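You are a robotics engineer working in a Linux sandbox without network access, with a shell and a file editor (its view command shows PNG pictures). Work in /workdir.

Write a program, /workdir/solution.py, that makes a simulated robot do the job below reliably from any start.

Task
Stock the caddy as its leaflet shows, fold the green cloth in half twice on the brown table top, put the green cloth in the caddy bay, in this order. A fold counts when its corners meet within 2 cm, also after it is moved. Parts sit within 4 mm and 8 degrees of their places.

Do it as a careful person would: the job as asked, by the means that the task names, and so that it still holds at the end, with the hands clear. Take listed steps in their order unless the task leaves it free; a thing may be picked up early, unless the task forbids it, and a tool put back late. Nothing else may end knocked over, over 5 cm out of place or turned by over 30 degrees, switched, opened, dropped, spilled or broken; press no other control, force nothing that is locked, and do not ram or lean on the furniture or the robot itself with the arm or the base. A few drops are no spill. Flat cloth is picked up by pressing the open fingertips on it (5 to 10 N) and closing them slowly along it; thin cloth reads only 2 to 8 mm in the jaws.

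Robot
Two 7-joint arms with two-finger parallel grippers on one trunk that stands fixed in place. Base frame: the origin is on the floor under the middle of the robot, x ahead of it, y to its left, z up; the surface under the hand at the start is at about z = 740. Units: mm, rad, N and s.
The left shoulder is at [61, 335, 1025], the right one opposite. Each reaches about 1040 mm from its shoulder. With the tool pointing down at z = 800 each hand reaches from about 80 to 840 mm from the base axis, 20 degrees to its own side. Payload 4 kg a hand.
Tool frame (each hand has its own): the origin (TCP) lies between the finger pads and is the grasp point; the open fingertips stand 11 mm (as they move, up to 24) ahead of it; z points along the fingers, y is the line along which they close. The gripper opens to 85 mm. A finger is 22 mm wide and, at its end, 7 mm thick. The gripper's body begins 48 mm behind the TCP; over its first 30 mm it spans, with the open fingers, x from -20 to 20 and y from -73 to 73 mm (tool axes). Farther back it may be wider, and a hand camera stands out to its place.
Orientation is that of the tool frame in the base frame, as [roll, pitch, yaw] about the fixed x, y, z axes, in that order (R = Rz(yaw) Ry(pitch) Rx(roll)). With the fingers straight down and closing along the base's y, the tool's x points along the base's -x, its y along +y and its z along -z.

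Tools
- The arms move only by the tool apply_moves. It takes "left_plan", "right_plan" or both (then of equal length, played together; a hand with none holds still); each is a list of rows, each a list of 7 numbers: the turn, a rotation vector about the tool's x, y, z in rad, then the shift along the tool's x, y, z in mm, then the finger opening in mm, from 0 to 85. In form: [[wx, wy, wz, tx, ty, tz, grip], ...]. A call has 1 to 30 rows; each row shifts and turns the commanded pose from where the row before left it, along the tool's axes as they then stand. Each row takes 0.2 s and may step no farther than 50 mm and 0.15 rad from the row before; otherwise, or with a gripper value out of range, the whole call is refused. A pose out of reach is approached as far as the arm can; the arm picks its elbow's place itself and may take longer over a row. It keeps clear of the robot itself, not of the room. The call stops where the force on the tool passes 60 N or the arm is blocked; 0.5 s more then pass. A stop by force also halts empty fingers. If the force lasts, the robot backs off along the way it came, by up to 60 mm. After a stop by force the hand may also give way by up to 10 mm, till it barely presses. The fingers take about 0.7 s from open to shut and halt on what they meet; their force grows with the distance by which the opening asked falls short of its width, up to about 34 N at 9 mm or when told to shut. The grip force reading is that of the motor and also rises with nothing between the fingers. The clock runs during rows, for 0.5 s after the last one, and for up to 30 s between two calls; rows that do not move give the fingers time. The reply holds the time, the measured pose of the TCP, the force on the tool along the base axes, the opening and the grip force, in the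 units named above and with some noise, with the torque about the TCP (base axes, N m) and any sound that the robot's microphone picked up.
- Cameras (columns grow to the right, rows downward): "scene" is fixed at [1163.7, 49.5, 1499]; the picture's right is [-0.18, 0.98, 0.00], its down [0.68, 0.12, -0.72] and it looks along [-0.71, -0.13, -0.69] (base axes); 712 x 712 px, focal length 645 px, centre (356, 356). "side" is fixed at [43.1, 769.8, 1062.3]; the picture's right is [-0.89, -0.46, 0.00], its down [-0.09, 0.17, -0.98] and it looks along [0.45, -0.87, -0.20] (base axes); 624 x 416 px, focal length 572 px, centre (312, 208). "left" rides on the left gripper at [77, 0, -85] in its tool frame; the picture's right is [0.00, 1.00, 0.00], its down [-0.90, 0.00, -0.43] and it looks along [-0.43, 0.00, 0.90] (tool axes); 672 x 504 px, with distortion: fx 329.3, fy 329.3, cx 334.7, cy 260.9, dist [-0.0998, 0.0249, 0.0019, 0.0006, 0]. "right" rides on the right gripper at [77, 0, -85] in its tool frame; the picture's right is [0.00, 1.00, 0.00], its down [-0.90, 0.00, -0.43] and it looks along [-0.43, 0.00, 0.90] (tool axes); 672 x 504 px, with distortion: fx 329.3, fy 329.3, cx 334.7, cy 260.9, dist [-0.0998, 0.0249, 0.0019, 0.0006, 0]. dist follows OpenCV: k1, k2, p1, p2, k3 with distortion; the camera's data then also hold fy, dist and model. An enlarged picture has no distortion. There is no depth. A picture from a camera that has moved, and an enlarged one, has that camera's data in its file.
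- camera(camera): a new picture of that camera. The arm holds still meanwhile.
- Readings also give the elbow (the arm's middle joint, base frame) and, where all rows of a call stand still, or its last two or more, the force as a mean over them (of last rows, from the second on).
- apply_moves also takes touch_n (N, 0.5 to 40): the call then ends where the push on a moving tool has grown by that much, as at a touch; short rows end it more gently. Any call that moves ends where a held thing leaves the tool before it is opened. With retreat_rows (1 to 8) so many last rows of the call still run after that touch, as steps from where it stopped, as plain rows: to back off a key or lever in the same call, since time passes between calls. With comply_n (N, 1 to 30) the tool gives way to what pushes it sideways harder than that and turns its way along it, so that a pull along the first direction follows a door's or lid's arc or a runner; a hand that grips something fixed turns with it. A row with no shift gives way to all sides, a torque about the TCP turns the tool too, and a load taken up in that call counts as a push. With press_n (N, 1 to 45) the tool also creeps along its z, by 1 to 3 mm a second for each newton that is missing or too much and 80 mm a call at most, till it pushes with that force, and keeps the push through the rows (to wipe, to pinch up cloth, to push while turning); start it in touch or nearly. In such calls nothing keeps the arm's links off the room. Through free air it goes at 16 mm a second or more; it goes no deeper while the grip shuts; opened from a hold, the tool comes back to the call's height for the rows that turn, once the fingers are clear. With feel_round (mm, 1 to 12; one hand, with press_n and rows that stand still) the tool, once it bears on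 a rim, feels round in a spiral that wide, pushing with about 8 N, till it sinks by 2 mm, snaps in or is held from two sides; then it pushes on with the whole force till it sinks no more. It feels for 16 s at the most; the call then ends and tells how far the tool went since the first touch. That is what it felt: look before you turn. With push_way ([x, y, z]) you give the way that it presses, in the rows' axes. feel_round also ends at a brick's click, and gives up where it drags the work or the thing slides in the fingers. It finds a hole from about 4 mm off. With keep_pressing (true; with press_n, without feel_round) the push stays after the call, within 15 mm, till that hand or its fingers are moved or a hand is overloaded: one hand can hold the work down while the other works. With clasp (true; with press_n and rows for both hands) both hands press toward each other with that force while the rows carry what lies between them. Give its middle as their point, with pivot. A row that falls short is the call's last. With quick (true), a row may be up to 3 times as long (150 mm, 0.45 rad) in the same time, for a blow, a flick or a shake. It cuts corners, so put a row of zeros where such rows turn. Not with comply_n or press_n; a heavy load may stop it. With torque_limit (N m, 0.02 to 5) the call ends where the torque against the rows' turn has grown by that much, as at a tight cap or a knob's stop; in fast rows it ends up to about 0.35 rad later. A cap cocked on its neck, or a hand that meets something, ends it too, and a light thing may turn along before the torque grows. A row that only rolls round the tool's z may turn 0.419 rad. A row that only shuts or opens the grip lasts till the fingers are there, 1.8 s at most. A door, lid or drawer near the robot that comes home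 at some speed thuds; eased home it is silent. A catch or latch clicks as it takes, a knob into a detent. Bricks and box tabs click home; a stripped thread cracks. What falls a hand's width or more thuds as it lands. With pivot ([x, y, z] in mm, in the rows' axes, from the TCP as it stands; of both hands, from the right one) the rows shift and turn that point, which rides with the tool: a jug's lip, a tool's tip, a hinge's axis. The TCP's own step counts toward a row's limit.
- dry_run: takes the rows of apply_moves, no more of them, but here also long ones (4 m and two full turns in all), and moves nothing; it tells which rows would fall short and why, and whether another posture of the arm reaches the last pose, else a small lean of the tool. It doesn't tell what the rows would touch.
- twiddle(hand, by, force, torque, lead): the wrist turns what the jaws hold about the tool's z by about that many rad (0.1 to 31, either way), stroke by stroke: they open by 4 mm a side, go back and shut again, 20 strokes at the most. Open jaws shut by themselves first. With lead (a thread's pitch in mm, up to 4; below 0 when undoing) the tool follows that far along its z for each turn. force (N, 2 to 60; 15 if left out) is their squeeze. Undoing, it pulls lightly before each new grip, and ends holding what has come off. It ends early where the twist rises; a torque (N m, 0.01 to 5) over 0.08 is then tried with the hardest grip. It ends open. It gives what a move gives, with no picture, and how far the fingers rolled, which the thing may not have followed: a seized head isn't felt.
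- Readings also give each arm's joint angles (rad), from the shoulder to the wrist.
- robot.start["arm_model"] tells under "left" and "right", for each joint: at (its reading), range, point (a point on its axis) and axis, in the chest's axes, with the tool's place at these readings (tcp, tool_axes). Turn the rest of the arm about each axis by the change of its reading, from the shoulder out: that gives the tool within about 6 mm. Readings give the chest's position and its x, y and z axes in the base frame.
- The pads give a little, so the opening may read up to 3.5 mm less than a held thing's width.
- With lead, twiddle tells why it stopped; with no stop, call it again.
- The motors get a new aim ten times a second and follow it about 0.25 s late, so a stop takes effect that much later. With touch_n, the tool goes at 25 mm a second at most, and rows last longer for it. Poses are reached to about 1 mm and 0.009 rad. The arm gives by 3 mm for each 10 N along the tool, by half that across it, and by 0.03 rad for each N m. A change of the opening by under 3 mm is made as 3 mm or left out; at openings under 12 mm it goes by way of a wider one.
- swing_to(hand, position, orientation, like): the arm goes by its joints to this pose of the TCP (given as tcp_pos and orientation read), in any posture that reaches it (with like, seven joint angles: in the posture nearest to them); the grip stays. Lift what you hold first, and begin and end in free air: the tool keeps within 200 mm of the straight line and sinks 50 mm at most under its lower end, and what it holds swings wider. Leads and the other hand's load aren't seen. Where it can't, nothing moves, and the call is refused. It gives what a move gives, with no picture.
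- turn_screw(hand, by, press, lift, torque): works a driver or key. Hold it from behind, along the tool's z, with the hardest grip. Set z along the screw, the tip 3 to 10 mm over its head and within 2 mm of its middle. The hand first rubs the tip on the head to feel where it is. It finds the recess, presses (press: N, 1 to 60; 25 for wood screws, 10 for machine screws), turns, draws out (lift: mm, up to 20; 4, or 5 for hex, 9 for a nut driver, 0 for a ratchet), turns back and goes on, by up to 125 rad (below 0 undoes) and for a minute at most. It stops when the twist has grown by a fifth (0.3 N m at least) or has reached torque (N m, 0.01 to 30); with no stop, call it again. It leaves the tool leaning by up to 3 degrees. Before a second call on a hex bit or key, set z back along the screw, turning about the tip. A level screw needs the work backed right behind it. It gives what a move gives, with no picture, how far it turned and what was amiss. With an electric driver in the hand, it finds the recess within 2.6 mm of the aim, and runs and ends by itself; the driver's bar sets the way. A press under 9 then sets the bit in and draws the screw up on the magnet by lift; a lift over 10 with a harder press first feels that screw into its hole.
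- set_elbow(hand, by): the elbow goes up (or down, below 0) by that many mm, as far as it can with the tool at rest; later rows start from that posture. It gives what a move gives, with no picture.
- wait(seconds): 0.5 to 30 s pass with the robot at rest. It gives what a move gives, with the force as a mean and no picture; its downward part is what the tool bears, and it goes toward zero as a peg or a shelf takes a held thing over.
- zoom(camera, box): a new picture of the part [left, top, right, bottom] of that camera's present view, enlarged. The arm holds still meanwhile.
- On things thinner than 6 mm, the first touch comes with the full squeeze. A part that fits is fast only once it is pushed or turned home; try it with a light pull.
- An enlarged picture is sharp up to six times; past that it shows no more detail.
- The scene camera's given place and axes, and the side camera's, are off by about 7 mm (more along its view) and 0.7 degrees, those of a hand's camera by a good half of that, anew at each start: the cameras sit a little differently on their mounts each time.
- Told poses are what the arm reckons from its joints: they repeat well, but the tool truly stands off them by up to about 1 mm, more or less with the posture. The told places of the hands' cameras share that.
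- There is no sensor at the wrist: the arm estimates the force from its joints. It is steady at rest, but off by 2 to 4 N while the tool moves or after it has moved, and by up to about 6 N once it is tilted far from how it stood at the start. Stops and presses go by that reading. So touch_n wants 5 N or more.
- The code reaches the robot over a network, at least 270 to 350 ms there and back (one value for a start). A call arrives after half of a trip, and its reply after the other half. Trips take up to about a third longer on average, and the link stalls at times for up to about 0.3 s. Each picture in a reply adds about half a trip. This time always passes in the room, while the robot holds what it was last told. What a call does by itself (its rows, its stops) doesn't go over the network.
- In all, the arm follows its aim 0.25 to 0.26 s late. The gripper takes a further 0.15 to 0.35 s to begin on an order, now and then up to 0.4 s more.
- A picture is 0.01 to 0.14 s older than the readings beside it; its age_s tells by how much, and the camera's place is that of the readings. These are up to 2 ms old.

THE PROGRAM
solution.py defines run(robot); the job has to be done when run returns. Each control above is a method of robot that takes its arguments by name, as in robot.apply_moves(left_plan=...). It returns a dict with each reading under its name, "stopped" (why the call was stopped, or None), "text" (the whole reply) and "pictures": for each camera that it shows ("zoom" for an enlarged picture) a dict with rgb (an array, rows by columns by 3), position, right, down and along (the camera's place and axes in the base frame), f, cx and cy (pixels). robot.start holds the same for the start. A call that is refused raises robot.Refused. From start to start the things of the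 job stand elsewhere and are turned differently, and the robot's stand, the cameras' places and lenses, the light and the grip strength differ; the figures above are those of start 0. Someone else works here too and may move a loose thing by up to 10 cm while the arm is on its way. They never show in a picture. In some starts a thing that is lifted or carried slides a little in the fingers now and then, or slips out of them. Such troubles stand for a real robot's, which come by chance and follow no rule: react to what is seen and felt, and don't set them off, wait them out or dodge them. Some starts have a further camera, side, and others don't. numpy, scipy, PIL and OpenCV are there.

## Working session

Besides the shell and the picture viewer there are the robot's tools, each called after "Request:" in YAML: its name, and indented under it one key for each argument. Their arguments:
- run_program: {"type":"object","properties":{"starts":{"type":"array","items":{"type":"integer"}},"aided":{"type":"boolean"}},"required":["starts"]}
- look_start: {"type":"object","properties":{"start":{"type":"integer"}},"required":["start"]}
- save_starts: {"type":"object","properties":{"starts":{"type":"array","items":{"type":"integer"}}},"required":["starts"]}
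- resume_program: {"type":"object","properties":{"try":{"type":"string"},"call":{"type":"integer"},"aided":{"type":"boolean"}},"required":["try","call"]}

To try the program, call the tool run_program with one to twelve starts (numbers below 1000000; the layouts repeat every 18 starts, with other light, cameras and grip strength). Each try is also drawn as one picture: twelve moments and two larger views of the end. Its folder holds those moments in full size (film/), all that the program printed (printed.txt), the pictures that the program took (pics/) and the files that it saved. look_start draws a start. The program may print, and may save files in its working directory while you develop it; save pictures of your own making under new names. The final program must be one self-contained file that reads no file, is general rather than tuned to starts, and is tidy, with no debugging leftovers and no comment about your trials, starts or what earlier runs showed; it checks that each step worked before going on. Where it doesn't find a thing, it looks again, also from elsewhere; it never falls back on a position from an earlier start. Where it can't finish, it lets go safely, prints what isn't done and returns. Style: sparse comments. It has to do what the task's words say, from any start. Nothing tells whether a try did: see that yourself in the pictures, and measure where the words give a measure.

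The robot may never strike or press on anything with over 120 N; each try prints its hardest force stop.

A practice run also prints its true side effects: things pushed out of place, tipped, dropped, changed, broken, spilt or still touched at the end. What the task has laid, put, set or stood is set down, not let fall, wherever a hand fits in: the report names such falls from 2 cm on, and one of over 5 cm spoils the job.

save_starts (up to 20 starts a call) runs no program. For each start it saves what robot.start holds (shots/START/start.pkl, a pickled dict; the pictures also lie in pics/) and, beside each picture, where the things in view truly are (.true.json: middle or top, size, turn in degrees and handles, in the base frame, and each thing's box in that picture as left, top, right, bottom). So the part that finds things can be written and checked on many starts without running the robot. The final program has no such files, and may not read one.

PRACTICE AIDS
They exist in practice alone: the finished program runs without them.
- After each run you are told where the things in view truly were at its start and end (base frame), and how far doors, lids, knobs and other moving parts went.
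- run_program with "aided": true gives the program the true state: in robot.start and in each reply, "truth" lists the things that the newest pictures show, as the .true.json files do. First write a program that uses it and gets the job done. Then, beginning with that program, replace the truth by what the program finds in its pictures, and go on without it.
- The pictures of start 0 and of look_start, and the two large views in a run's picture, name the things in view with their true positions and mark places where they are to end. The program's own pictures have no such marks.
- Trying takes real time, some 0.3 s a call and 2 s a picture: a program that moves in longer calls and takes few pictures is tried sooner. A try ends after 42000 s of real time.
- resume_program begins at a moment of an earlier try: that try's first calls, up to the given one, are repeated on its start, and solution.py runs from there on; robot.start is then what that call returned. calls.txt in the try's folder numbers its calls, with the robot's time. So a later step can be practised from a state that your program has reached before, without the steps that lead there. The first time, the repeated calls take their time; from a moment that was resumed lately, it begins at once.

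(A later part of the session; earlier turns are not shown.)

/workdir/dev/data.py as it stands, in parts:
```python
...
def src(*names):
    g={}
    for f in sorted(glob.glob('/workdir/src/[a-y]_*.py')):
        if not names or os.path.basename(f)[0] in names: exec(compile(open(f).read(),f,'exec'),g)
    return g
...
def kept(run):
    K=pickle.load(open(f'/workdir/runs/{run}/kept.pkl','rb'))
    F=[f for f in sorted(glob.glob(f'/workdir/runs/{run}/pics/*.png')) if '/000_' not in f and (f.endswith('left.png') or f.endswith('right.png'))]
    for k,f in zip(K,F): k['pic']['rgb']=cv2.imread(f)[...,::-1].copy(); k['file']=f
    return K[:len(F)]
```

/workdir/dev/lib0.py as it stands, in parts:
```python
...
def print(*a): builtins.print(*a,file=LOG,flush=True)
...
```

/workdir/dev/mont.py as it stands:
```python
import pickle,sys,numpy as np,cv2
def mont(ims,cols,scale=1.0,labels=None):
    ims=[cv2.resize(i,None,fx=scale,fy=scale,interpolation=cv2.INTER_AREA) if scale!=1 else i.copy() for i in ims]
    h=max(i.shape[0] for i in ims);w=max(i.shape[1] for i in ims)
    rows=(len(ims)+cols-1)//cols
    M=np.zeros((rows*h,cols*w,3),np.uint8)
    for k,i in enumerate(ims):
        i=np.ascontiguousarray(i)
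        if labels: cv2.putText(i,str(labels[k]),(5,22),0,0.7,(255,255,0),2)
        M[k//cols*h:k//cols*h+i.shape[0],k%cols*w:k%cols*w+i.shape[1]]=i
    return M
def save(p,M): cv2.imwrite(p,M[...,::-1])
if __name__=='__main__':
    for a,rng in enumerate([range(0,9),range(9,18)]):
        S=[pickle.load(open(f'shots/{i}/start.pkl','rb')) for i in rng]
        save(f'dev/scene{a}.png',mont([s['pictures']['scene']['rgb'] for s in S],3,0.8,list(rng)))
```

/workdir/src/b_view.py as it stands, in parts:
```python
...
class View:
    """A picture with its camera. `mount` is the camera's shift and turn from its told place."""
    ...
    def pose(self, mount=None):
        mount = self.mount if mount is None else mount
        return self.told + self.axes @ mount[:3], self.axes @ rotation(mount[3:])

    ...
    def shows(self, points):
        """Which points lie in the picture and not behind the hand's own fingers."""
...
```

```bash
cd /workdir; cat src/g_fold.py dev/shim.py dev/x3.py; cat dev/data.py dev/lg.py
```

```text
# ---------------------------------------------------------------- folding

class Folding:
    """Folds the cloth beside the caddy. `away` and `left` are the caddy's axes, as the robot faces them."""

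    def __init__(self, rig, caddy):
        self.rig, self.caddy = rig, caddy
        self.turn = wrap(caddy.pose[2], np.pi)
        self.away, self.left = heading(self.turn), heading(self.turn + np.pi / 2)

    def point(self, away, left, z):
        """A point counted from the middle of the bay."""
        return at(self.caddy.bay + away * self.away + left * self.left, z)

    def pinch(self, arms, opening, force=7, still=None):
        """Presses the open fingertips on the cloth and closes them along it; the finger toward `still` stays put."""
        self.rig.play({arm: [[0] * 6 + [opening]] * 3 for arm in arms}, press_n=force)
        widths = [*np.linspace(opening, 12, int((opening - 12) / 6) + 2), 0]
        plans = {}
        for arm in arms:
            side = 0 if still is None else arm.axes[:, 1] @ still
            plans[arm] = [[0, 0, 0, 0, side * (a - b) / 2, tip_reach(a) - tip_reach(b) - 0.01, b]
                          for a, b in zip(widths, widths[1:])] + [[0] * 7] * 3
        self.rig.play(plans, press_n=force)
        for a in arms: note('pinch', a.name, a.position, 'F', a.read('contact_force'), 'w', a.width, a.read('finger_force'))  #dev

    def survey(self, place):
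        """Pictures of the flat cloth from three sides set the left camera's mount. Gives a Sheet and the corners."""
        arm = self.rig.left
        for _ in range(4):
            view = arm.look_at(place, np.pi, 470)
            seen = spot_cloth([view])
            seen = spot_cloth(self.rig.fixed_views()) if seen is None else seen
            if seen is None or dist(seen, place) > 45:
                place = place + 120 * Y if seen is None else seen
                continue
            sheet = Sheet(view, seen)
            views = [arm.look_at(sheet.centre, sheet.turn() + k * np.pi / 2, 470) for k in (1, 3)]
            corners = calibrate_on_cloth([sheet] + [Sheet(v, seen) for v in views], arm.mount)
            note('cloth', corners is not None and (corners - true_corners(self.rig))[:, :2].ravel(), arm.mount * [1, 1, 1, 57, 57, 57])  #dev
            if corners is not None:
                return Sheet(view, seen), corners
        raise Failed('the cloth was not found lying flat')

    def plan_first_fold(self, grips, front):
        """Where the crease is laid, and how far the right hand must lean out: within reach, and in line with the bay."""
        left, right = self.rig.left, self.rig.right
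        across, half = unit(grips[left] - grips[right]), dist(*grips.values()) / 2
        options = []
        for out in np.arange(0, 0.61, 0.1):
            if not right.reaches(at(grips[right], 800), angle_of(-across), -out * across):
                continue
            for away in range(-20, -260, -10):
                for side in range(340, 450, 20):
                    crease = self.point(away, side, 0)
                    start, lean = at(crease + 215 * self.away, 925), -0.25 * self.away
                    if (crease[0] - half * abs(self.left[0]) > front
                            and right.reaches(start - half * self.left, self.turn - np.pi / 2, lean - out * self.left)
                            and left.reaches(start + half * self.left, self.turn - np.pi / 2, lean)
                            and left.reaches(self.point(away + 90, side - 170, 830), np.pi)
                            and right.reaches(self.point(away + 80, side, 800), np.pi)):
                        options.append((-abs(away + 85) - 600 * out - abs(side - 360), out, crease))
        if not options:
            raise Failed('there is no room within reach to fold the cloth')
        return max(options, key=lambda o: o[0])[1:]

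    def first_fold(self, sheet, corners):
        """Both hands pinch the middle line, lift it till the halves hang together and lay them down toward the robot."""
        rig, left, right = self.rig, self.rig.left, self.rig.right
        ends = {left: corners[2:].mean(0), right: corners[:2].mean(0)}
        across, sides = unit(ends[left] - ends[right]), {left: 1, right: -1}
        grips = {arm: sheet.edge(corners.mean(0), s * across) - 32 * s * across for arm, s in sides.items()}
        front = min(corners[:, 0].min(), self.caddy.centre[0] - Caddy.HALF[0]) + 15
        out, crease = self.plan_first_fold(grips, front)
        outs, half = {left: 0, right: -out}, dist(*grips.values()) / 2
        note('plan', out, (crease - self.caddy.bay) @ rotation(self.turn * Z), crease, front)  #dev
        for arm in sides:
            lean = outs[arm] * across
            arm.fly(arm.pulled_in(at(grips[arm], 860) + 100 * lean, lean), angle_of(-across), lean, grip=45)
        if not all(sheet.unmoved(arm.look(), grips[arm]) for arm in sides):
            raise Mishap('the cloth is not where it was')
        rig.go({arm: [dict(tip=at(grips[arm], z + 11 * abs(outs[arm]))) for z in (770, 745)] for arm in sides})
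        self.pinch(sides, 45)
        rig.go({arm: [dict(by=35 * Z)] for arm in sides}, step=25)

        def lay(away, z):
            return {arm: dict(tip=at(crease + away * self.away + s * (half - 11 * abs(outs[arm])) * self.left, z),
                              yaw=self.turn - np.pi / 2, lean=outs[arm] * self.left - 0.25 * self.away)
                    for arm, s in sides.items()}

        path = [lay(*p) for p in ((215, 900), (215, 890), (170, 868), (135, 852), (66, 793), (0, 744))]
        rig.go({arm: [poses[arm] for poses in path] for arm in sides}, step=20)
        rig.go({arm: [dict(grip=25)] for arm in sides})
        rig.go({arm: [dict(by=35 * Z - 12 * self.away), dict(by=60 * Z)] for arm in sides}, step=35)
        gaps(rig, 'fold1')  #dev
        right.park()
        return crease + 76 * self.away

    def measure(self, arm, place, height):
        """The folded cloth's outline and corners, from above."""
        for _ in range(3):
            sheet = Sheet(arm.look_at(place, self.turn + np.pi, height), place, TABLE + 4)
            corners = sheet.corners(self.turn)
            if np.isfinite(corners).all():
                return sheet, corners
            place, height = sheet.centre, height + 40
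        raise Mishap('the cloth is partly hidden')

    def second_fold(self, place):
        """The left hand takes both layers at the strip's right end and turns them over onto the left end."""
        arm = self.rig.left
        arm.go(dict(grip=85))
        sheet, corners = self.measure(arm, place, 320)
        note('strip', sheet.area, (corners - true_corners(self.rig)[[0, 0, 2, 2]])[:, :2].ravel())  #dev
        across, opening = unit(corners[2] - corners[1]), 62
        inward = np.cross(Z, across)
        middle, flap = (corners[1] + corners[2]) / 2 + 62 * inward, dist(corners[1], corners[2]) / 2 - 49.5
        start = middle - (flap + opening / 2) * across
        arm.fly(at(start, 830), angle_of(inward), grip=opening)
        arm.go(dict(tip=at(start, 748), lean=-0.04 * across))
        self.pinch([arm], opening, 10, across)
        gaps(self.rig, 'pinched')  #dev
        arc = ((-0.9, 27, -0.05), (-0.55, 82, 0), (-0.15, 118, 0), (0.15, 118, 0.24), (0.6, 75, 0.48), (0.92, 27, 0.6),
               (1, 14, 0.6))
        arm.go(*[dict(tip=at(middle + s * flap * across, 743 + z), lean=tilt * across) for s, z, tilt in arc], step=20)
        arm.go(dict(grip=20))
        arm.go(dict(by=35 * across + 15 * Z), dict(by=10 * across + 100 * Z), step=15)
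        gaps(self.rig, 'fold2')  #dev
        return middle + 14 * inward + 91 * across

    def stow(self, sheet, inset=25, opening=42, tilt=0.08, off=0, high=0):
        """The right hand takes the pile by its last crease and draws it over the caddy's wall into the bay."""
        arm, left, yaw = self.rig.right, self.left, self.turn + np.pi
        middle = sheet.centre + off * self.away
        edge = sheet.edge(middle, -left)
        arm.fly(at(edge, 860), yaw, grip=opening)
        seen = Sheet(arm.look(), middle, TABLE + 10).edge(middle, -left)
        note('edge', (seen - edge)[:2])  #dev
        if dist(seen, edge) > 15:
            raise Mishap('the cloth is not where it was')
        start = seen + (inset - opening / 2 * np.cos(tilt)) * left
        arm.go(dict(tip=at(start, 790), lean=-tilt * left), dict(tip=at(start, 754 + 8 * tilt)))
        self.pinch([arm], opening, 10, left)
        gaps(self.rig, 'Apinch')  #dev
        arm.look()  #dev
        path = [dict(tip=at(seen + (inset - 18) * left, 765), lean=-max(0.2, tilt) * left)]
        path += [dict(tip=self.point(off, side, z), lean=-lean * left) for side, z, lean in (
            ((190, 790, 0.5), (130, 800, 0.5), (60, 798, 0.5), (0, 785, 0.4), (-40, 772, 0.3)),
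            ((190, 790, 0.5), (130, 815, 0.4), (75, 850, 0.3), (25, 862, 0.3), (-15, 835, 0.3), (-45, 795, 0.25)))[high]]
        arm.go(*path[:3], step=20); gaps(self.rig, 'atwall')  #dev
        arm.go(*path[3:5], step=20); gaps(self.rig, 'over'); peek(self.rig, self.point(0, 80, 770))  #dev
        arm.go(*path[5:], dict(tip=self.point(off, -70, 760), lean=-0.08 * left), step=15)
        gaps(self.rig, 'laid')  #dev
        arm.go(dict(grip=16))
        arm.go(dict(by=45 * Z), step=25)
        gaps(self.rig, 'bay')  #dev


# ---- dev shim
import builtins, time, pickle
np.set_printoptions(precision=1, suppress=True, linewidth=200)
LOG = open('log.txt', 'w'); T0 = time.time(); KEPT = []; _TR = {}
def note(*a): builtins.print(*a, file=LOG, flush=True)
def TRUTH(rig):
    for t in rig.reading.get('truth') or []: _TR[t['name']] = t
    return _TR
def keep(arm, picture):
    KEPT.append(dict(hand=arm.name, pic={k: v for k, v in picture.items() if k != 'rgb'}, mount=arm.mount.copy(), width=arm.width,
                     pos=arm.position, axes=arm.axes, time=arm.rig.reading['time_s'], truth={k: v for k, v in TRUTH(arm.rig).items() if 'mailer' not in k}))
    pickle.dump(KEPT, open('kept.pkl', 'wb'))
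def told(rig, part, foot, tag):
    t = TRUTH(rig).get(part.name)
    if t: note('  ', tag, part.name[:6], 'pic', len(KEPT) - 1, 'err', None if foot is None else foot + Z * part.height / 2 - t['centre'], 'tilt', t.get('tilt'), 't', rig.reading['time_s'])
LAY={0: [440, 133, 1047], 1: [513, 178, 1006], 2: [452, 84, 1089], 3: [518, 167, 1016], 4: [451, 91, 1085], 5: [507, 197, 997], 6: [376, 18, 991], 7: [498, 218, 982], 8: [450, 91, 1073], 9: [456, 56, 983], 10: [453, 77, 1071], 11: [376, -6, 1084], 12: [534, 100, 1018], 13: [375, 29, 1032], 14: [512, 181, 1012], 15: [432, 159, 1090], 16: [453, 82, 1039], 17: [376, 10, 1022]}
def layout(robot):
    p=np.array(robot.start['left_tcp_pos']); return min(LAY,key=lambda k:np.linalg.norm(p-LAY[k]))
def true_corners(rig): return np.array(TRUTH(rig)['green cloth']['own_corners'])
def gaps(rig, tag):
    if 'green cloth' not in TRUTH(rig): return note(tag, 't', rig.reading['time_s'])
    C = true_corners(rig); t = TRUTH(rig)['green cloth']
    note(tag, C.astype(int).tolist(), np.array([np.linalg.norm(C[i]-C[j]) for i, j in [(0,1),(3,2),(0,3),(1,2),(0,2),(1,3)]]).round().astype(int), t['top_z'], t['lies_open'], 't', rig.reading['time_s'], 'wall', round(time.time()-T0))
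def peek(rig, P, half=170, cam='scene'):
    pic = rig.robot.start['pictures'].get(cam)
    if pic is None: return
    v = View(pic); u = v.project(P); k = half * v.focal[0] / v.local(P)[2]; H, W = pic['rgb'].shape[:2]
    box = [int(max(0, u[0]-k)), int(max(0, u[1]-k)), int(min(W, u[0]+k)), int(min(H, u[1]+k))]
    if box[2] - box[0] > 20 and box[3] - box[1] > 20: rig.robot.zoom(camera=cam, box=box)
CAD = {0:(570,-308),1:(617,-214),2:(559,-338),3:(586,-272),4:(513,-364),5:(610,-221),6:(521,-358),7:(538,-224),8:(556,-333),9:(604,-321),10:(553,-318),11:(550,-361),12:(587,-319),13:(600,-366),14:(668,-265),15:(571,-253),16:(568,-298),17:(545,-367)}
def layout(rig): return min(CAD, key=lambda k: dist(CAD[k], TRUTH(rig)['blue caddy']['centre']))
def topple(job, part, where, yaw):
    arm = job.arm; t0 = job.pick(part); tilt = t0 + (1.05 if part.height < 50 else .7)
    P = job.caddy.bay + where if abs(where[1]) < 90 else at(job.caddy.bay + where, TABLE)
    lean = tilt * heading(yaw); low = (part.body(*job.held) @ attitude(yaw, lean).T)[:, 2].min()
    arm.go(dict(z=900), dict(to=at(P, 900), yaw=yaw, lean=lean), dict(z=P[2] - low + 3), step=30)
    job.release(part); arm.go(dict(z=900)); part.axis = Z
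    job.rig.fixed_views(); note('toppled', part.name, TRUTH(job.rig)[part.name])
    job.find(part)
# topple: part, offset from bay, yaw | smoothing | stow: inset, opening, tilt, off, high
VAR = {1: (None, 'ts', (25, 42, .08, 0, 0)), 14: (None, 'ss', (18, 36, .08, 0, 0)),
       0: ((0, (0, 0, 0), 3.6), 'ts', (22, 40, .5, 0, 0)), 2: ((1, (0, 30, 0), 2.0), 'ss', (25, 42, .08, 25, 0)),
       4: ((2, (0, 0, 0), 3.14), 'ww', (25, 42, .08, 0, 1)), 6: ((0, (-20, 170, 0), 4.7), 'ww', (18, 36, .08, 0, 1)),
       8: ((1, (-30, 170, 0), 3.5), 'ts', (18, 36, .08, 0, 0)), 10: ((2, (0, 170, 0), 1.6), 'ss', (22, 40, .5, 0, 0)),
       11: ((2, (20, -20, 0), 4.7), 'ww', (25, 42, .08, 25, 0)), 16: ((1, (0, -45, 0), 3.14), 'ts', (25, 42, .08, 0, 1)),
       3: (None, 'ss', (25, 42, .08, 0, 0)), 5: (None, 'ww', (25, 42, .08, 0, 0))}

def smooth(job, arm, corner, how, tag, floor):
    n, u = job.away, job.left; yaw = job.turn + np.pi
    P = lambda a, b, z: dict(tip=at(corner - a * n - b * u, floor + z))
    if how == 'ts':
        arm.go(dict(z=850), dict(P(62, 28, 50), yaw=yaw, lean=LEVEL, grip=0), P(62, 28, 8), step=25)
        arm.go(P(62, 28, 40), P(18, 24, 40), P(18, 24, 8), P(18, 24, 40), step=15); gaps(job.rig, tag + 'tamp')
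        arm.go(P(22, 100, 40), P(22, 100, 13), P(22, 14, 13), P(22, 10, 45), step=12); gaps(job.rig, tag + 's13')
    for z in {'ss': (13, 9), 'ww': (14, 10)}.get(how, ()):
        a, g = (22, 0) if how == 'ss' else (45, 42)
        if how == 'ww': yaw = job.turn + 1.5 * np.pi
        arm.go(dict(z=max(830, arm.position[2])), dict(P(a, 100, 50), yaw=yaw, lean=LEVEL, grip=g), P(a, 100, z + 5), step=30)
        arm.go(P(a, 95, z), P(a, 16, z), P(a, 14, 45), step=12); gaps(job.rig, tag + how[0] + str(z))

def run(robot):
    rig = Rig(robot); L, R = rig.left, rig.right
    k = layout(rig); top, how, st = VAR[k]; note('VAR', k, top and top[0], how, st)
    try:
        place = spot_cloth(rig.start_views())
        L.swing(L.home)
        job = Stocking(rig); job.survey()
        for i, p in enumerate(job.parts):
            try:
                if top and top[0] == i: topple(job, p, np.array(top[1], float), top[2])
                job.stock(p)
            except Failed as e:
                import traceback; note('ERR', repr(e), traceback.format_exc()); rig.fixed_views()
        note('stocked t', rig.reading['time_s'], 'wall', round(time.time() - T0))
        R.park()
        job = Folding(rig, job.caddy)
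        place = job.second_fold(job.first_fold(*job.survey(place)))
        corner = place + 76 * job.away + 91 * job.left
        smooth(job, L, corner, how, 'T', 740)
        L.go(dict(grip=85))
        sheet, C = job.measure(L, place, 300); note('pile', sheet.area, C[:, :2].ravel(), corner)
        L.park()
        job.stow(sheet, *st)
        R.go(dict(grip=85)); sheet, C = job.measure(R, job.caddy.bay, 300); note('inbay', sheet.area, job.caddy.own(C)[:, :2].ravel())
        smooth(job, R, job.point(76 + st[3] * 0, 84, 0), how, 'B', 746)
        R.go(dict(grip=85)); R.look_at(job.caddy.bay, job.turn + np.pi, 300)
    except Exception as e:
        import traceback; note('ERR', repr(e), traceback.format_exc()); rig.fixed_views()
import json,glob,pickle,numpy as np,cv2,sys,os
np.set_printoptions(precision=2,suppress=True,linewidth=200)
sys.path.insert(0,'/workdir/dev')
from mont import mont,save
def src(*names):
    g={}
    for f in sorted(glob.glob('/workdir/src/[a-y]_*.py')):
        if not names or os.path.basename(f)[0] in names: exec(compile(open(f).read(),f,'exec'),g)
    return g
def truth(i):
    T={}
    for f in sorted(glob.glob(f'/workdir/shots/{i}/pics/*.true.json')):
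        for t in json.load(open(f))['things']: T[t['name']]=t
    return T
def start(i): return pickle.load(open(f'/workdir/shots/{i}/start.pkl','rb'))
def load(f):
    j=json.load(open(f[:-4]+'.json')); p={k:(np.array(v) if isinstance(v,list) else v) for k,v in j.items()}
    p['rgb']=cv2.imread(f)[...,::-1].copy(); return p
def kept(run):
    K=pickle.load(open(f'/workdir/runs/{run}/kept.pkl','rb'))
    F=[f for f in sorted(glob.glob(f'/workdir/runs/{run}/pics/*.png')) if '/000_' not in f and (f.endswith('left.png') or f.endswith('right.png'))]
    for k,f in zip(K,F): k['pic']['rgb']=cv2.imread(f)[...,::-1].copy(); k['file']=f
    return K[:len(F)]
import sys,glob,re,ast,numpy as np
# compact log view: corner 0 absolute, the others relative to it when close; max gap
tags=sys.argv[2].split(',') if len(sys.argv)>2 else None
for r in sorted(glob.glob(f'runs/{sys.argv[1]}*'),key=lambda s:int(s.split('start')[1])):
    if len(sys.argv)>3 and r.split('start')[1] not in sys.argv[3].split(','): continue
    L=open(r+'/log.txt').read().splitlines()
    print('==',r.split('start')[1],*[l[4:] for l in L if l.startswith('VAR')],'w:',*[l.split(' w ')[1].split()[0] for l in L if l.startswith('pinch ')])
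    for l in L:
        m=re.match(r'(\w+) (\[\[.*\]\]) \[(.*?)\] (\S+) (\S+)',l)
        if m and (not tags or m[1] in tags):
            C=np.array(ast.literal_eval(m[2])); G=list(map(int,m[3].split()))
            if m[1]=='fold1': print('  fold1',*(C[1]-C[0])[:2],'/',*(C[2]-C[3])[:2]); continue
            z=C[:,2].min(); C[:,2]-=z; C[:,:2]-=np.median(C[:,:2],0).astype(int)
            print('  ',m[1],' '.join(','.join(map(str,c if c[2]>6 else c[:2])) for c in C),'|',max(G),max(round(np.linalg.norm((a-b)[:2])) for a in C for b in C))
        elif l.startswith('ERR'): print('  ',l[:70])
```

```bash
cd /workdir; cat dev/mont.py; cat > dev/t21.py <<'E'
from data import *
g=src('a','b'); View=g['View']
ims=[]; seen=set()
for run in ['014_start56','014_start62','014_start65','014_start54']:
    for k in kept(run):
        w=int(round(k['width']/6))
        if w in seen: continue
        seen.add(w)
        v=View(k['pic'],k['mount'],k['width'])
        u,vv=np.meshgrid(np.arange(0,672,2.),np.arange(0,504,2.))
        M=np.array([[v.focal[0],0,v.centre[0]],[0,v.focal[1],v.centre[1]],[0,0,1]])
        r=cv2.undistortPoints(np.stack([u,vv],-1).reshape(-1,1,2),M,v.lens).reshape(*u.shape,2)
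        e,ax=v.pose(); P=e+300*np.concatenate([r,np.ones_like(r[...,:1])],-1)@ax.T
        m=cv2.resize(v.shows(P).astype(np.uint8),(672,504),interpolation=0)
        im=k['pic']['rgb'].copy()
        cv2.drawContours(im,cv2.findContours(m,cv2.RETR_LIST,cv2.CHAIN_APPROX_NONE)[0],-1,(255,0,255),1)
        cv2.putText(im,'%.0f'%k['width'],(10,240),0,.8,(255,255,0),2)
        ims.append((k['width'],im[200:]))
ims=[i for _,i in sorted(ims,key=lambda x:x[0])]
while len(ims)%2: ims.append(ims[-1]*0)
cv2.imwrite('/workdir/dev/a.png',np.vstack([np.hstack(ims[i:i+2]) for i in range(0,len(ims),2)])[...,::-1])
print(len(ims))
E
cd dev; python3 t21.py
```

```text
import pickle,sys,numpy as np,cv2
def mont(ims,cols,scale=1.0,labels=None):
    ims=[cv2.resize(i,None,fx=scale,fy=scale,interpolation=cv2.INTER_AREA) if scale!=1 else i.copy() for i in ims]
    h=max(i.shape[0] for i in ims);w=max(i.shape[1] for i in ims)
    rows=(len(ims)+cols-1)//cols
    M=np.zeros((rows*h,cols*w,3),np.uint8)
    for k,i in enumerate(ims):
        i=np.ascontiguousarray(i)
        if labels: cv2.putText(i,str(labels[k]),(5,22),0,0.7,(255,255,0),2)
        M[k//cols*h:k//cols*h+i.shape[0],k%cols*w:k%cols*w+i.shape[1]]=i
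    return M
def save(p,M): cv2.imwrite(p,M[...,::-1])
if __name__=='__main__':
    for a,rng in enumerate([range(0,9),range(9,18)]):
        S=[pickle.load(open(f'shots/{i}/start.pkl','rb')) for i in rng]
        save(f'dev/scene{a}.png',mont([s['pictures']['scene']['rgb'] for s in S],3,0.8,list(rng)))
10
```

View /workdir/dev/a.png

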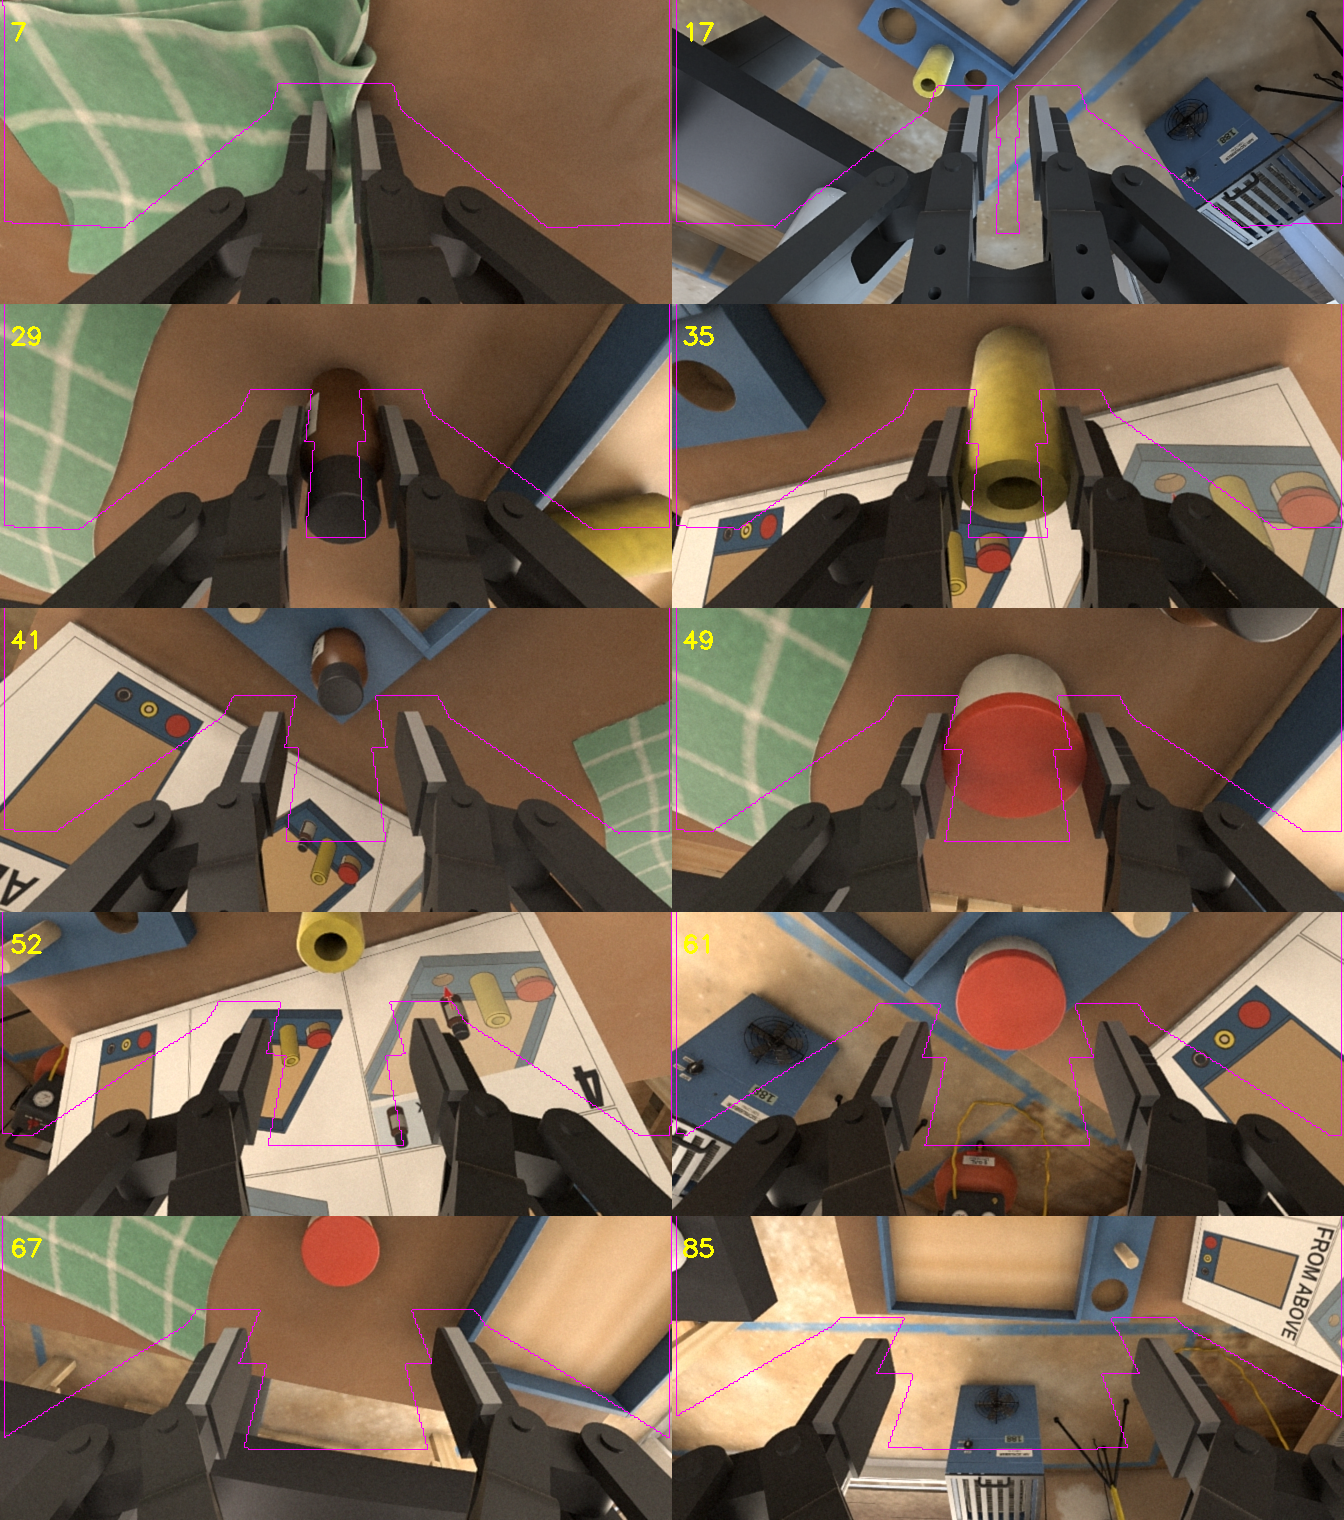

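```bash
cd /workdir; cat dev/x2.py | head -90; python3 dev/lg.py 014 pinched,fold2,Ts13,Ts9,Tw14,Tw10,bay
```

```text
VARIANT = {}
CAD = {0:(570,-308),1:(617,-214),2:(559,-338),3:(586,-272),4:(513,-364),5:(610,-221),6:(521,-358),7:(538,-224),8:(556,-333),9:(604,-321),10:(553,-318),11:(550,-361),12:(587,-319),13:(600,-366),14:(668,-265),15:(571,-253),16:(568,-298),17:(545,-367)}
# A side: (inner finger's inset, opening, still finger?, force, distance from C); open side: (side, inset, opening, still?, force, from corner)
A = dict(a1=(80,70,0,8,76), a2=(80,70,0,8,45), a3=(38,55,1,7,40), a4=(55,72,1,10,76), a5=(25,42,1,10,76), a6=(95,85,0,14,76))
O = dict(o1=('D',82,70,0,10,62), o2=('C',82,70,0,10,70), o3=('C',55,72,1,10,70), o4=('D',55,72,1,10,62))
VAR = {1:('a1','o2'),14:('a2','o3'),13:('a3','o1'),5:('a4','o2'),7:('a5','o3'),2:('a6','o4'),3:('a1','o1'),9:('a2','o4'),12:('a3','o2'),4:('a4','o1'),15:('a5','o4'),17:('a6','o3')}

def grasp(job, G, inward, opening, still, force, yaw):
    R = job.rig.right; c = G - opening / 2 * inward; out = 0
    while not R.reaches(at(c, 830), yaw, out * heading(yaw) * -np.sign(heading(yaw) @ (c - R.shoulder))) and out < .6: out += .1
    lean = out * heading(yaw) * -np.sign(heading(yaw) @ (c - R.shoulder)); note('out', out)
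    R.fly(at(c, 830), yaw, lean, grip=opening)
    R.go(dict(tip=at(c, 756 + 11 * out), lean=lean - (0.08 * inward if still else 0)))
    job.pinch([R], opening, force, inward if still else None)
    return R.position + R.axes[:, 2] * 24

def run(robot):
    rig = Rig(robot); L, R = rig.left, rig.right; T = TRUTH(rig)
    k = min(CAD, key=lambda k: dist(CAD[k], T['blue caddy']['centre'])); va, vo = VAR[k]; VARIANT['old'] = k % 2; note('VAR', k, va, vo)
    try:
        place = spot_cloth([View(p, None, 85 if n in HANDS else None) for n, p in robot.start['pictures'].items()])
        L.swing(L.home)
        job = Stocking(rig); job.survey()
        t = TRUTH(rig)['blue caddy']; note('caddy', job.caddy.pose[:2] - t['centre'][:2], np.degrees(wrap(job.caddy.pose[2])) - t['yaw'] - 90, R.mount * [1, 1, 1, 57, 57, 57])
        for p in job.parts: job.stock(p)
        note('stocked t', rig.reading['time_s'], 'wall', round(time.time() - T0))
        R.park()
        job = Folding(rig, job.caddy); n, u = job.away, job.left
        place = job.second_fold(job.first_fold(*job.survey(place)))
        L.park(); R.go(dict(grip=85))
        sheet, C = job.measure(R, place, 300); note('pile', sheet.area, C[:, :2].ravel())
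        inset, g, still, F, off = A[va]
        line = sheet.centre + n * ((C[2] - sheet.centre) @ n - off)
        G = sheet.edge(line, -u) + inset * u
        P = grasp(job, G, u, g, still, F, job.turn + np.pi); gaps(rig, 'Apinch'); R.look()
        R.go(dict(tip=at(P - 15 * u, 765), lean=-.2 * u), dict(tip=at(P - 50 * u, 795), lean=-.4 * u), dict(tip=at(P - 80 * u, 798)), step=20); gaps(rig, 'Aup')
        peek(rig, at(P, 760))
        R.go(dict(tip=at(P - 110 * u, 772), lean=-.3 * u), dict(tip=at(P - 130 * u, 754), lean=-.2 * u), step=15)
        R.go(dict(grip=25)); R.go(dict(by=45 * Z - 8 * u), step=35); gaps(rig, 'Adone')
        R.go(dict(grip=85))
        sheet, C = job.measure(R, place - 110 * u, 300)
        side, inset, g, still, F, off = O[vo]
        a = sheet.turn(); n2, u2 = heading(a), heading(a + np.pi / 2)
        out, lat, depth = (u2, n2, 182) if side == 'D' else (n2, u2, 152)
        G = sheet.edge(sheet.centre + lat * ((C[2] - sheet.centre) @ lat - off), out) - inset * out
        yaw = a + (np.pi if side == 'D' else 1.5 * np.pi)
        P = grasp(job, G, -out, g, still, F, yaw); gaps(rig, 'Opinch'); R.look()
        Lh = depth - (inset - 10 if still else inset - g / 2); ins = depth - Lh
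        R.go(dict(tip=at(P - 10 * out, 790)), step=15); gaps(rig, 'Oup')
        d = -u if side == 'C' else n * np.sign(job.caddy.axes[0, 0])
        yaw += wrap(angle_of(d) - angle_of(out))
        end = job.caddy.bay + d * (depth / 2 - ins + 8) + np.cross(Z, d) * (np.cross(Z, out) @ (P - sheet.centre))
        R.go(dict(tip=at(P - 80 * out, 780 + Lh)), step=25); gaps(rig, 'Ohang'); peek(rig, at(P - 80 * out, 840)); peek(rig, at(P - 80 * out, 840), 170, 'side')
        t1 = .25 if side == 'C' or d[0] < 0 else 0.05
        S = lambda s, z, t: dict(tip=at(end - s * d, z), lean=t * d, yaw=yaw)
        R.go(S(Lh + 15, 780 + Lh, 0), step=25)
        R.go(S(Lh + 10, 746 + Lh * .95, 0), S(Lh * .88, 746 + .73 * Lh, t1 * .5), step=15); peek(rig, at(job.caddy.bay, 790))
        R.go(S(.43 * Lh, 750 + .34 * Lh, t1), S(0, 758, t1), step=15); gaps(rig, 'Olaid')
        R.go(dict(grip=25)); R.go(dict(by=45 * Z + 8 * d), step=35); gaps(rig, 'bay')
        R.go(dict(grip=85)); R.look_at(job.caddy.bay, job.turn + np.pi, 300)
    except Exception as e:
        import traceback; note('ERR', repr(e), traceback.format_exc()); rig.fixed_views()
== 54 0 0 ts (22, 40, 0.5, 0, 0) w: 2.9 2.9 6.8 3.9
   ERR Mishap('the filler tub is not where it was') Traceback (most recen
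   pinched -4,-170,11 -5,-169,15 4,177 4,169 | 347 347
   fold2 -3,-2,14 -5,2 3,6 3,-2 | 16 10
   Ts13 -3,-2,14 -5,2 3,6 3,-2 | 16 10
   bay 7,-12,11 -4,-6 0,12,7 0,5 | 25 25
== 55 1 None ts (25, 42, 0.08, 0, 0) w: 2.8 7.2 3.5 4.8
   pinched 5,-158,21 4,-160,21 -4,163 -3,159 | 324 323
   fold2 -4,-11,19 -8,6,12 4,2 5,-2 | 24 17
   Ts13 -4,-1,13 -5,7,9 5,1 5,-3 | 17 14
   bay 10,-7 -5,0,8 1,0 0,0 | 17 17
== 56 2 1 ss (25, 42, 0.08, 25, 0) w: 2.9 2.9 6.1 6.8
   ERR Failed('the roller sleeve could not be seated') Traceback (most re
   pinched -15,-171 -14,-168,10 16,176 15,168 | 348 348
   fold2 0,-1,15 -3,5,9 1,1 0,-7 | 16 12
   Ts13 0,-1,15 -3,5,9 1,1 0,-7 | 16 12
   Ts9 0,0,15 -3,5,9 1,1 0,-7 | 17 12
   bay 35,-4 3,7,7 -3,3 -2,-7 | 39 39
== 57 3 None ss (25, 42, 0.08, 0, 0) w: 3.2 2.3 7.1 4.8
   pinched 20,-168,7 18,-168,13 -18,177 -17,169 | 347 347
   fold2 0,-17,26 -4,4,8 0,5 1,-4 | 33 22
   Ts13 -1,-1,14 -2,2,9 2,3 3,-6 | 15 9
   Ts9 -1,0,13 -2,1,9 2,2 3,-7 | 15 9
   bay 12,-2 5,-1 -4,1,8 -4,1 | 17 16
== 58 4 2 ww (25, 42, 0.08, 0, 1) w: 2.3 2.9 8.8 6.8
   pinched -9,-177 -8,-172,7 9,179 9,171 | 356 356
   fold2 67,-170 -6,1 1,8 0,-1 | 190 190
   Tw14 82,-104 7,12 -6,4 -7,-4 | 139 139
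   Tw10 74,-19 10,25 -10,4 -10,-4 | 87 87
   bay 35,-6,30 15,29,23 -14,5 -15,-6 | 58 50
== 59 5 None ww (25, 42, 0.08, 0, 0) w: 2.4 2.4 8.0 4.4
   pinched -14,-171 -17,-170 14,179 14,170 | 351 351
   fold2 -1,-4,17 -2,6,7 2,4 2,-5 | 18 12
   Tw14 -1,-2,13 -2,5,7 2,3 2,-6 | 14 12
   Tw10 -1,-1,11 -3,4,7 1,2 1,-7 | 14 12
   bay 13,-10,12 -2,0,12 0,-1,11 0,0 | 20 18
== 60 6 0 ww (18, 36, 0.08, 0, 1) w: 2.4 2.4 5.6 8.4
   pinched 15,-172 14,-172,9 -14,180 -13,172 | 353 353
   fold2 -1,-1,13 -4,3,8 2,2 3,-7 | 15 12
   Tw14 -1,-1,12 -4,3,7 2,2 3,-7 | 14 12
   Tw10 -1,0,11 -4,2,7 2,1 3,-8 | 14 12
   bay 4,0,8 -6,-1,9 0,0,9 0,0 | 11 10
== 62 8 1 ts (18, 36, 0.08, 0, 0) w: 2.7 2.7 6.6 6.6
   ERR Failed('the roller sleeve could not be seated') Traceback (most re
   pinched -4,-170,9 -4,-167,16 4,177 4,168 | 347 347
   fold2 0,-2,13 -3,2,7 1,3 1,-6 | 14 9
   Ts13 0,-1,13 -3,1,7 1,2 1,-7 | 14 9
   ERR Mishap('the right hand fell short of a pose') Traceback (most rece
== 64 10 2 ss (22, 40, 0.5, 0, 0) w: 2.1 2.4 5.7 3.9
   pinched 3,-166 1,-168,11 0,174 0,166 | 342 342
   fold2 -2,-1,15 -2,3,8 3,2 4,-7 | 17 12
   Ts13 -2,0,14 -3,2,7 2,1 3,-8 | 17 12
   Ts9 0,0,12 -5,1,7 0,0 1,-9 | 15 12
   bay 5,-5,12 -5,-1,8 1,3 -1,0 | 14 11
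== 65 11 2 ww (25, 42, 0.08, 25, 0) w: 2.3 2.3 7.6 8.7
   ERR Failed('the stain bottle could not be seated') Traceback (most rec
   pinched -2,-171,15 -2,-168,24 4,178 3,169 | 349 349
   fold2 -1,-6,22 -2,6,9 2,5 1,-4 | 24 12
   Tw14 -1,7,11 -2,1 2,0 2,-9 | 20 16
   Tw10 -1,6,11 -3,1,7 1,0 1,-9 | 19 15
   ERR Mishap('the right hand fell short of a pose') Traceback (most rece
== 68 14 None ss (18, 36, 0.08, 0, 0) w: 2.1 2.8 3.9 6.4
   pinched -18,-179 0,-155,29 1,166 1,156 | 346 346
   fold2 -8,1,14 2,0,7 0,4 0,-6 | 18 11
   Ts13 -8,2,12 2,-1 0,3 0,-7 | 17 12
   Ts9 -10,5,10 2,-2 0,2 0,-8 | 19 16
   bay 17,-5 1,-1,10 -2,1,14 0,0 | 24 20
== 70 16 1 ts (25, 42, 0.08, 0, 1) w: 3.2 2.7 8.4 11.1
   ERR Failed('the roller sleeve could not be seated') Traceback (most re
   pinched -10,-168,7 -13,-166,11 12,175 10,167 | 344 344
   fold2 1,-3,14 -3,4,8 2,3 0,-6 | 14 10
   Ts13 4,0,15 -5,2,7 0,1 0,-8 | 17 11
   bay 18,-15,17 2,-1,7 -2,10 -3,0 | 36 32
```

```bash
cd /workdir; for s in 54 55 58 59 60 68; do grep -E "^pinch|stocked|^fold|^bay" runs/014_start$s/log.txt | cut -c1-190 | sed -E 's/\[\[.*\]\]//'; echo; done; grep -E "^pinch" runs/013_start50/log.txt
```

```text
stocked t 115.5 wall 466
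pinch left [548.5 278.  765.9] F [ 0.2 -0.3  6.9] w 2.9 5.6
pinch right [539.8 -22.6 765.7] F [-1.8 -0.1  7.1] w 2.9 3.3
fold1  [ 10   8 365 363 373 355] 757.0 0.54 t 165.9 wall 895
pinch left [590.  -97.2 765.8] F [-1.1 -3.2  8.5] w 6.8 14.0
pinched  [  4   8 339 346 347 338] 765.0 0.49 t 184.2 wall 1005
fold2  [ 9  8 15 10 16 11] 766.0 0.28 t 193.8 wall 1135
pinch right [576.9  77.2 770.5] F [ 2.7 -0.5  6.7] w 3.9 25.6
bay  [14 10 21 19 25 12] 772.0 0.28 t 236.1 wall 1577

stocked t 95.8 wall 394
pinch left [649.5 379.6 765.4] F [1.7 1.7 6.7] w 2.8 3.6
pinch right [701.   82.6 768.8] F [-0.7 -1.   8. ] w 7.2 14.9
fold1  [  9   3 366 361 368 359] 757.0 0.52 t 146.6 wall 800
pinch left [580.8  -4.2 765.9] F [ 0.2 -2.3  9.1] w 3.5 24.4
pinched  [  2   5 318 324 322 320] 773.0 0.48 t 165.4 wall 915
fold2  [19  4 23 17 24 19] 772.0 0.27 t 175.0 wall 1060
pinch right [561.3 157.4 767.4] F [-0.7 -3.2  9.7] w 4.8 5.4
bay  [17  4 13  7 11  9] 781.0 0.28 t 217.8 wall 1534

stocked t 238.6 wall 1030
pinch left [593.9 252.3 766.1] F [-3.3  0.6  7.7] w 2.3 5.7
pinch right [572.  -47.2 765.1] F [-2.2  0.   7. ] w 2.9 4.5
fold1  [ 13   8 366 361 374 353] 757.0 0.53 t 291.2 wall 1515
pinch left [ 528.2 -156.   766.8] F [-1.6 -3.7  9.6] w 8.8 26.3
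pinched  [  7   8 348 351 356 343] 773.0 0.5 t 310.9 wall 1635
fold2  [186   9 182  11 190   9] 773.0 0.35 t 321.0 wall 1770
pinch right [536.   43.5 766.4] F [-0.4 -3.5  9.5] w 6.8 11.0
bay  [41 11 58 44 58 52] 797.0 0.32 t 368.2 wall 2295

stocked t 93.8 wall 415
pinch left [571.3 397.2 765.5] F [-0.7  0.4  7. ] w 2.4 11.5
pinch right [567.2  96.5 765. ] F [1.5 3.5 6.2] w 2.4 8.3
fold1  [ 12   9 366 364 375 355] 757.0 0.55 t 148.4 wall 942
pinch left [580.3 -29.  765.8] F [-0.7 -1.2 10. ] w 8.0 31.0
pinched  [  3   9 342 350 351 341] 773.0 0.51 t 166.5 wall 1061
fold2  [14  9 17  7 18 14] 767.0 0.28 t 176.3 wall 1185
pinch right [581.5 146.4 766.6] F [-1.3 -2.1  9.8] w 4.4 7.2
bay  [18 11 20  2 16 12] 772.0 0.28 t 220.3 wall 1657

stocked t 231.8 wall 927
pinch left [522.5 249.  765.1] F [-0.7  0.7  8.3] w 2.4 13.0
pinch right [523.5 -52.7 765.5] F [ 0.6 -1.3  7.3] w 2.4 7.0
fold1  [ 10   8 366 364 374 356] 758.0 0.54 t 283.3 wall 1349
pinch left [ 523.5 -148.5  765.5] F [ 0.5 -1.  10.1] w 5.6 26.6
pinched  [  3   8 345 353 353 345] 768.0 0.51 t 302.0 wall 1481
fold2  [ 7  9 15  9 13 15] 767.0 0.27 t 311.9 wall 1640
pinch right [496.8   9.3 767.1] F [ 0.7 -2.6  8.9] w 8.4 17.4
bay  [10  9  9  6  4 11] 773.0 0.27 t 358.0 wall 2091

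stocked t 97.4 wall 433
pinch left [597.7 358.3 765.6] F [ 0.  -0.7  7.1] w 2.1 33.8
pinch right [616.5  57.2 766.3] F [-0.4 -1.3  7.7] w 2.8 4.6
fold1  [ 13  10 363 362 373 352] 757.0 0.54 t 149.3 wall 916
pinch left [608.2 -54.3 765.7] F [-1.3 -3.6  9.7] w 3.9 7.4
pinched  [ 39  10 336 322 346 312] 772.0 0.49 t 167.8 wall 1039
fold2  [12 10 18  7 16  9] 778.0 0.27 t 177.3 wall 1178
pinch right [601.3 105.6 767.4] F [-1.6 -2.2  9.8] w 6.4 15.3
bay  [19 14 18  5 24 10] 777.0 0.28 t 219.2 wall 1674

pinch left [594.7 357.3 765.3] F [-2.2  0.7  7.2] w 2.4 7.0
pinch right [616.6  57.2 765.6] F [-0.5  2.1  7. ] w 2.0 44.0
pinch left [606.1 -54.8 765.7] F [-0.7 -1.2 10.5] w 9.2 40.3
pinch right [629.2  98.5 768. ] F [0.2 3.6 8.2] w 4.4 43.8
pinch right [617.2  44.2 767.8] F [2.1 2.8 8.8] w 4.0 44.0
```

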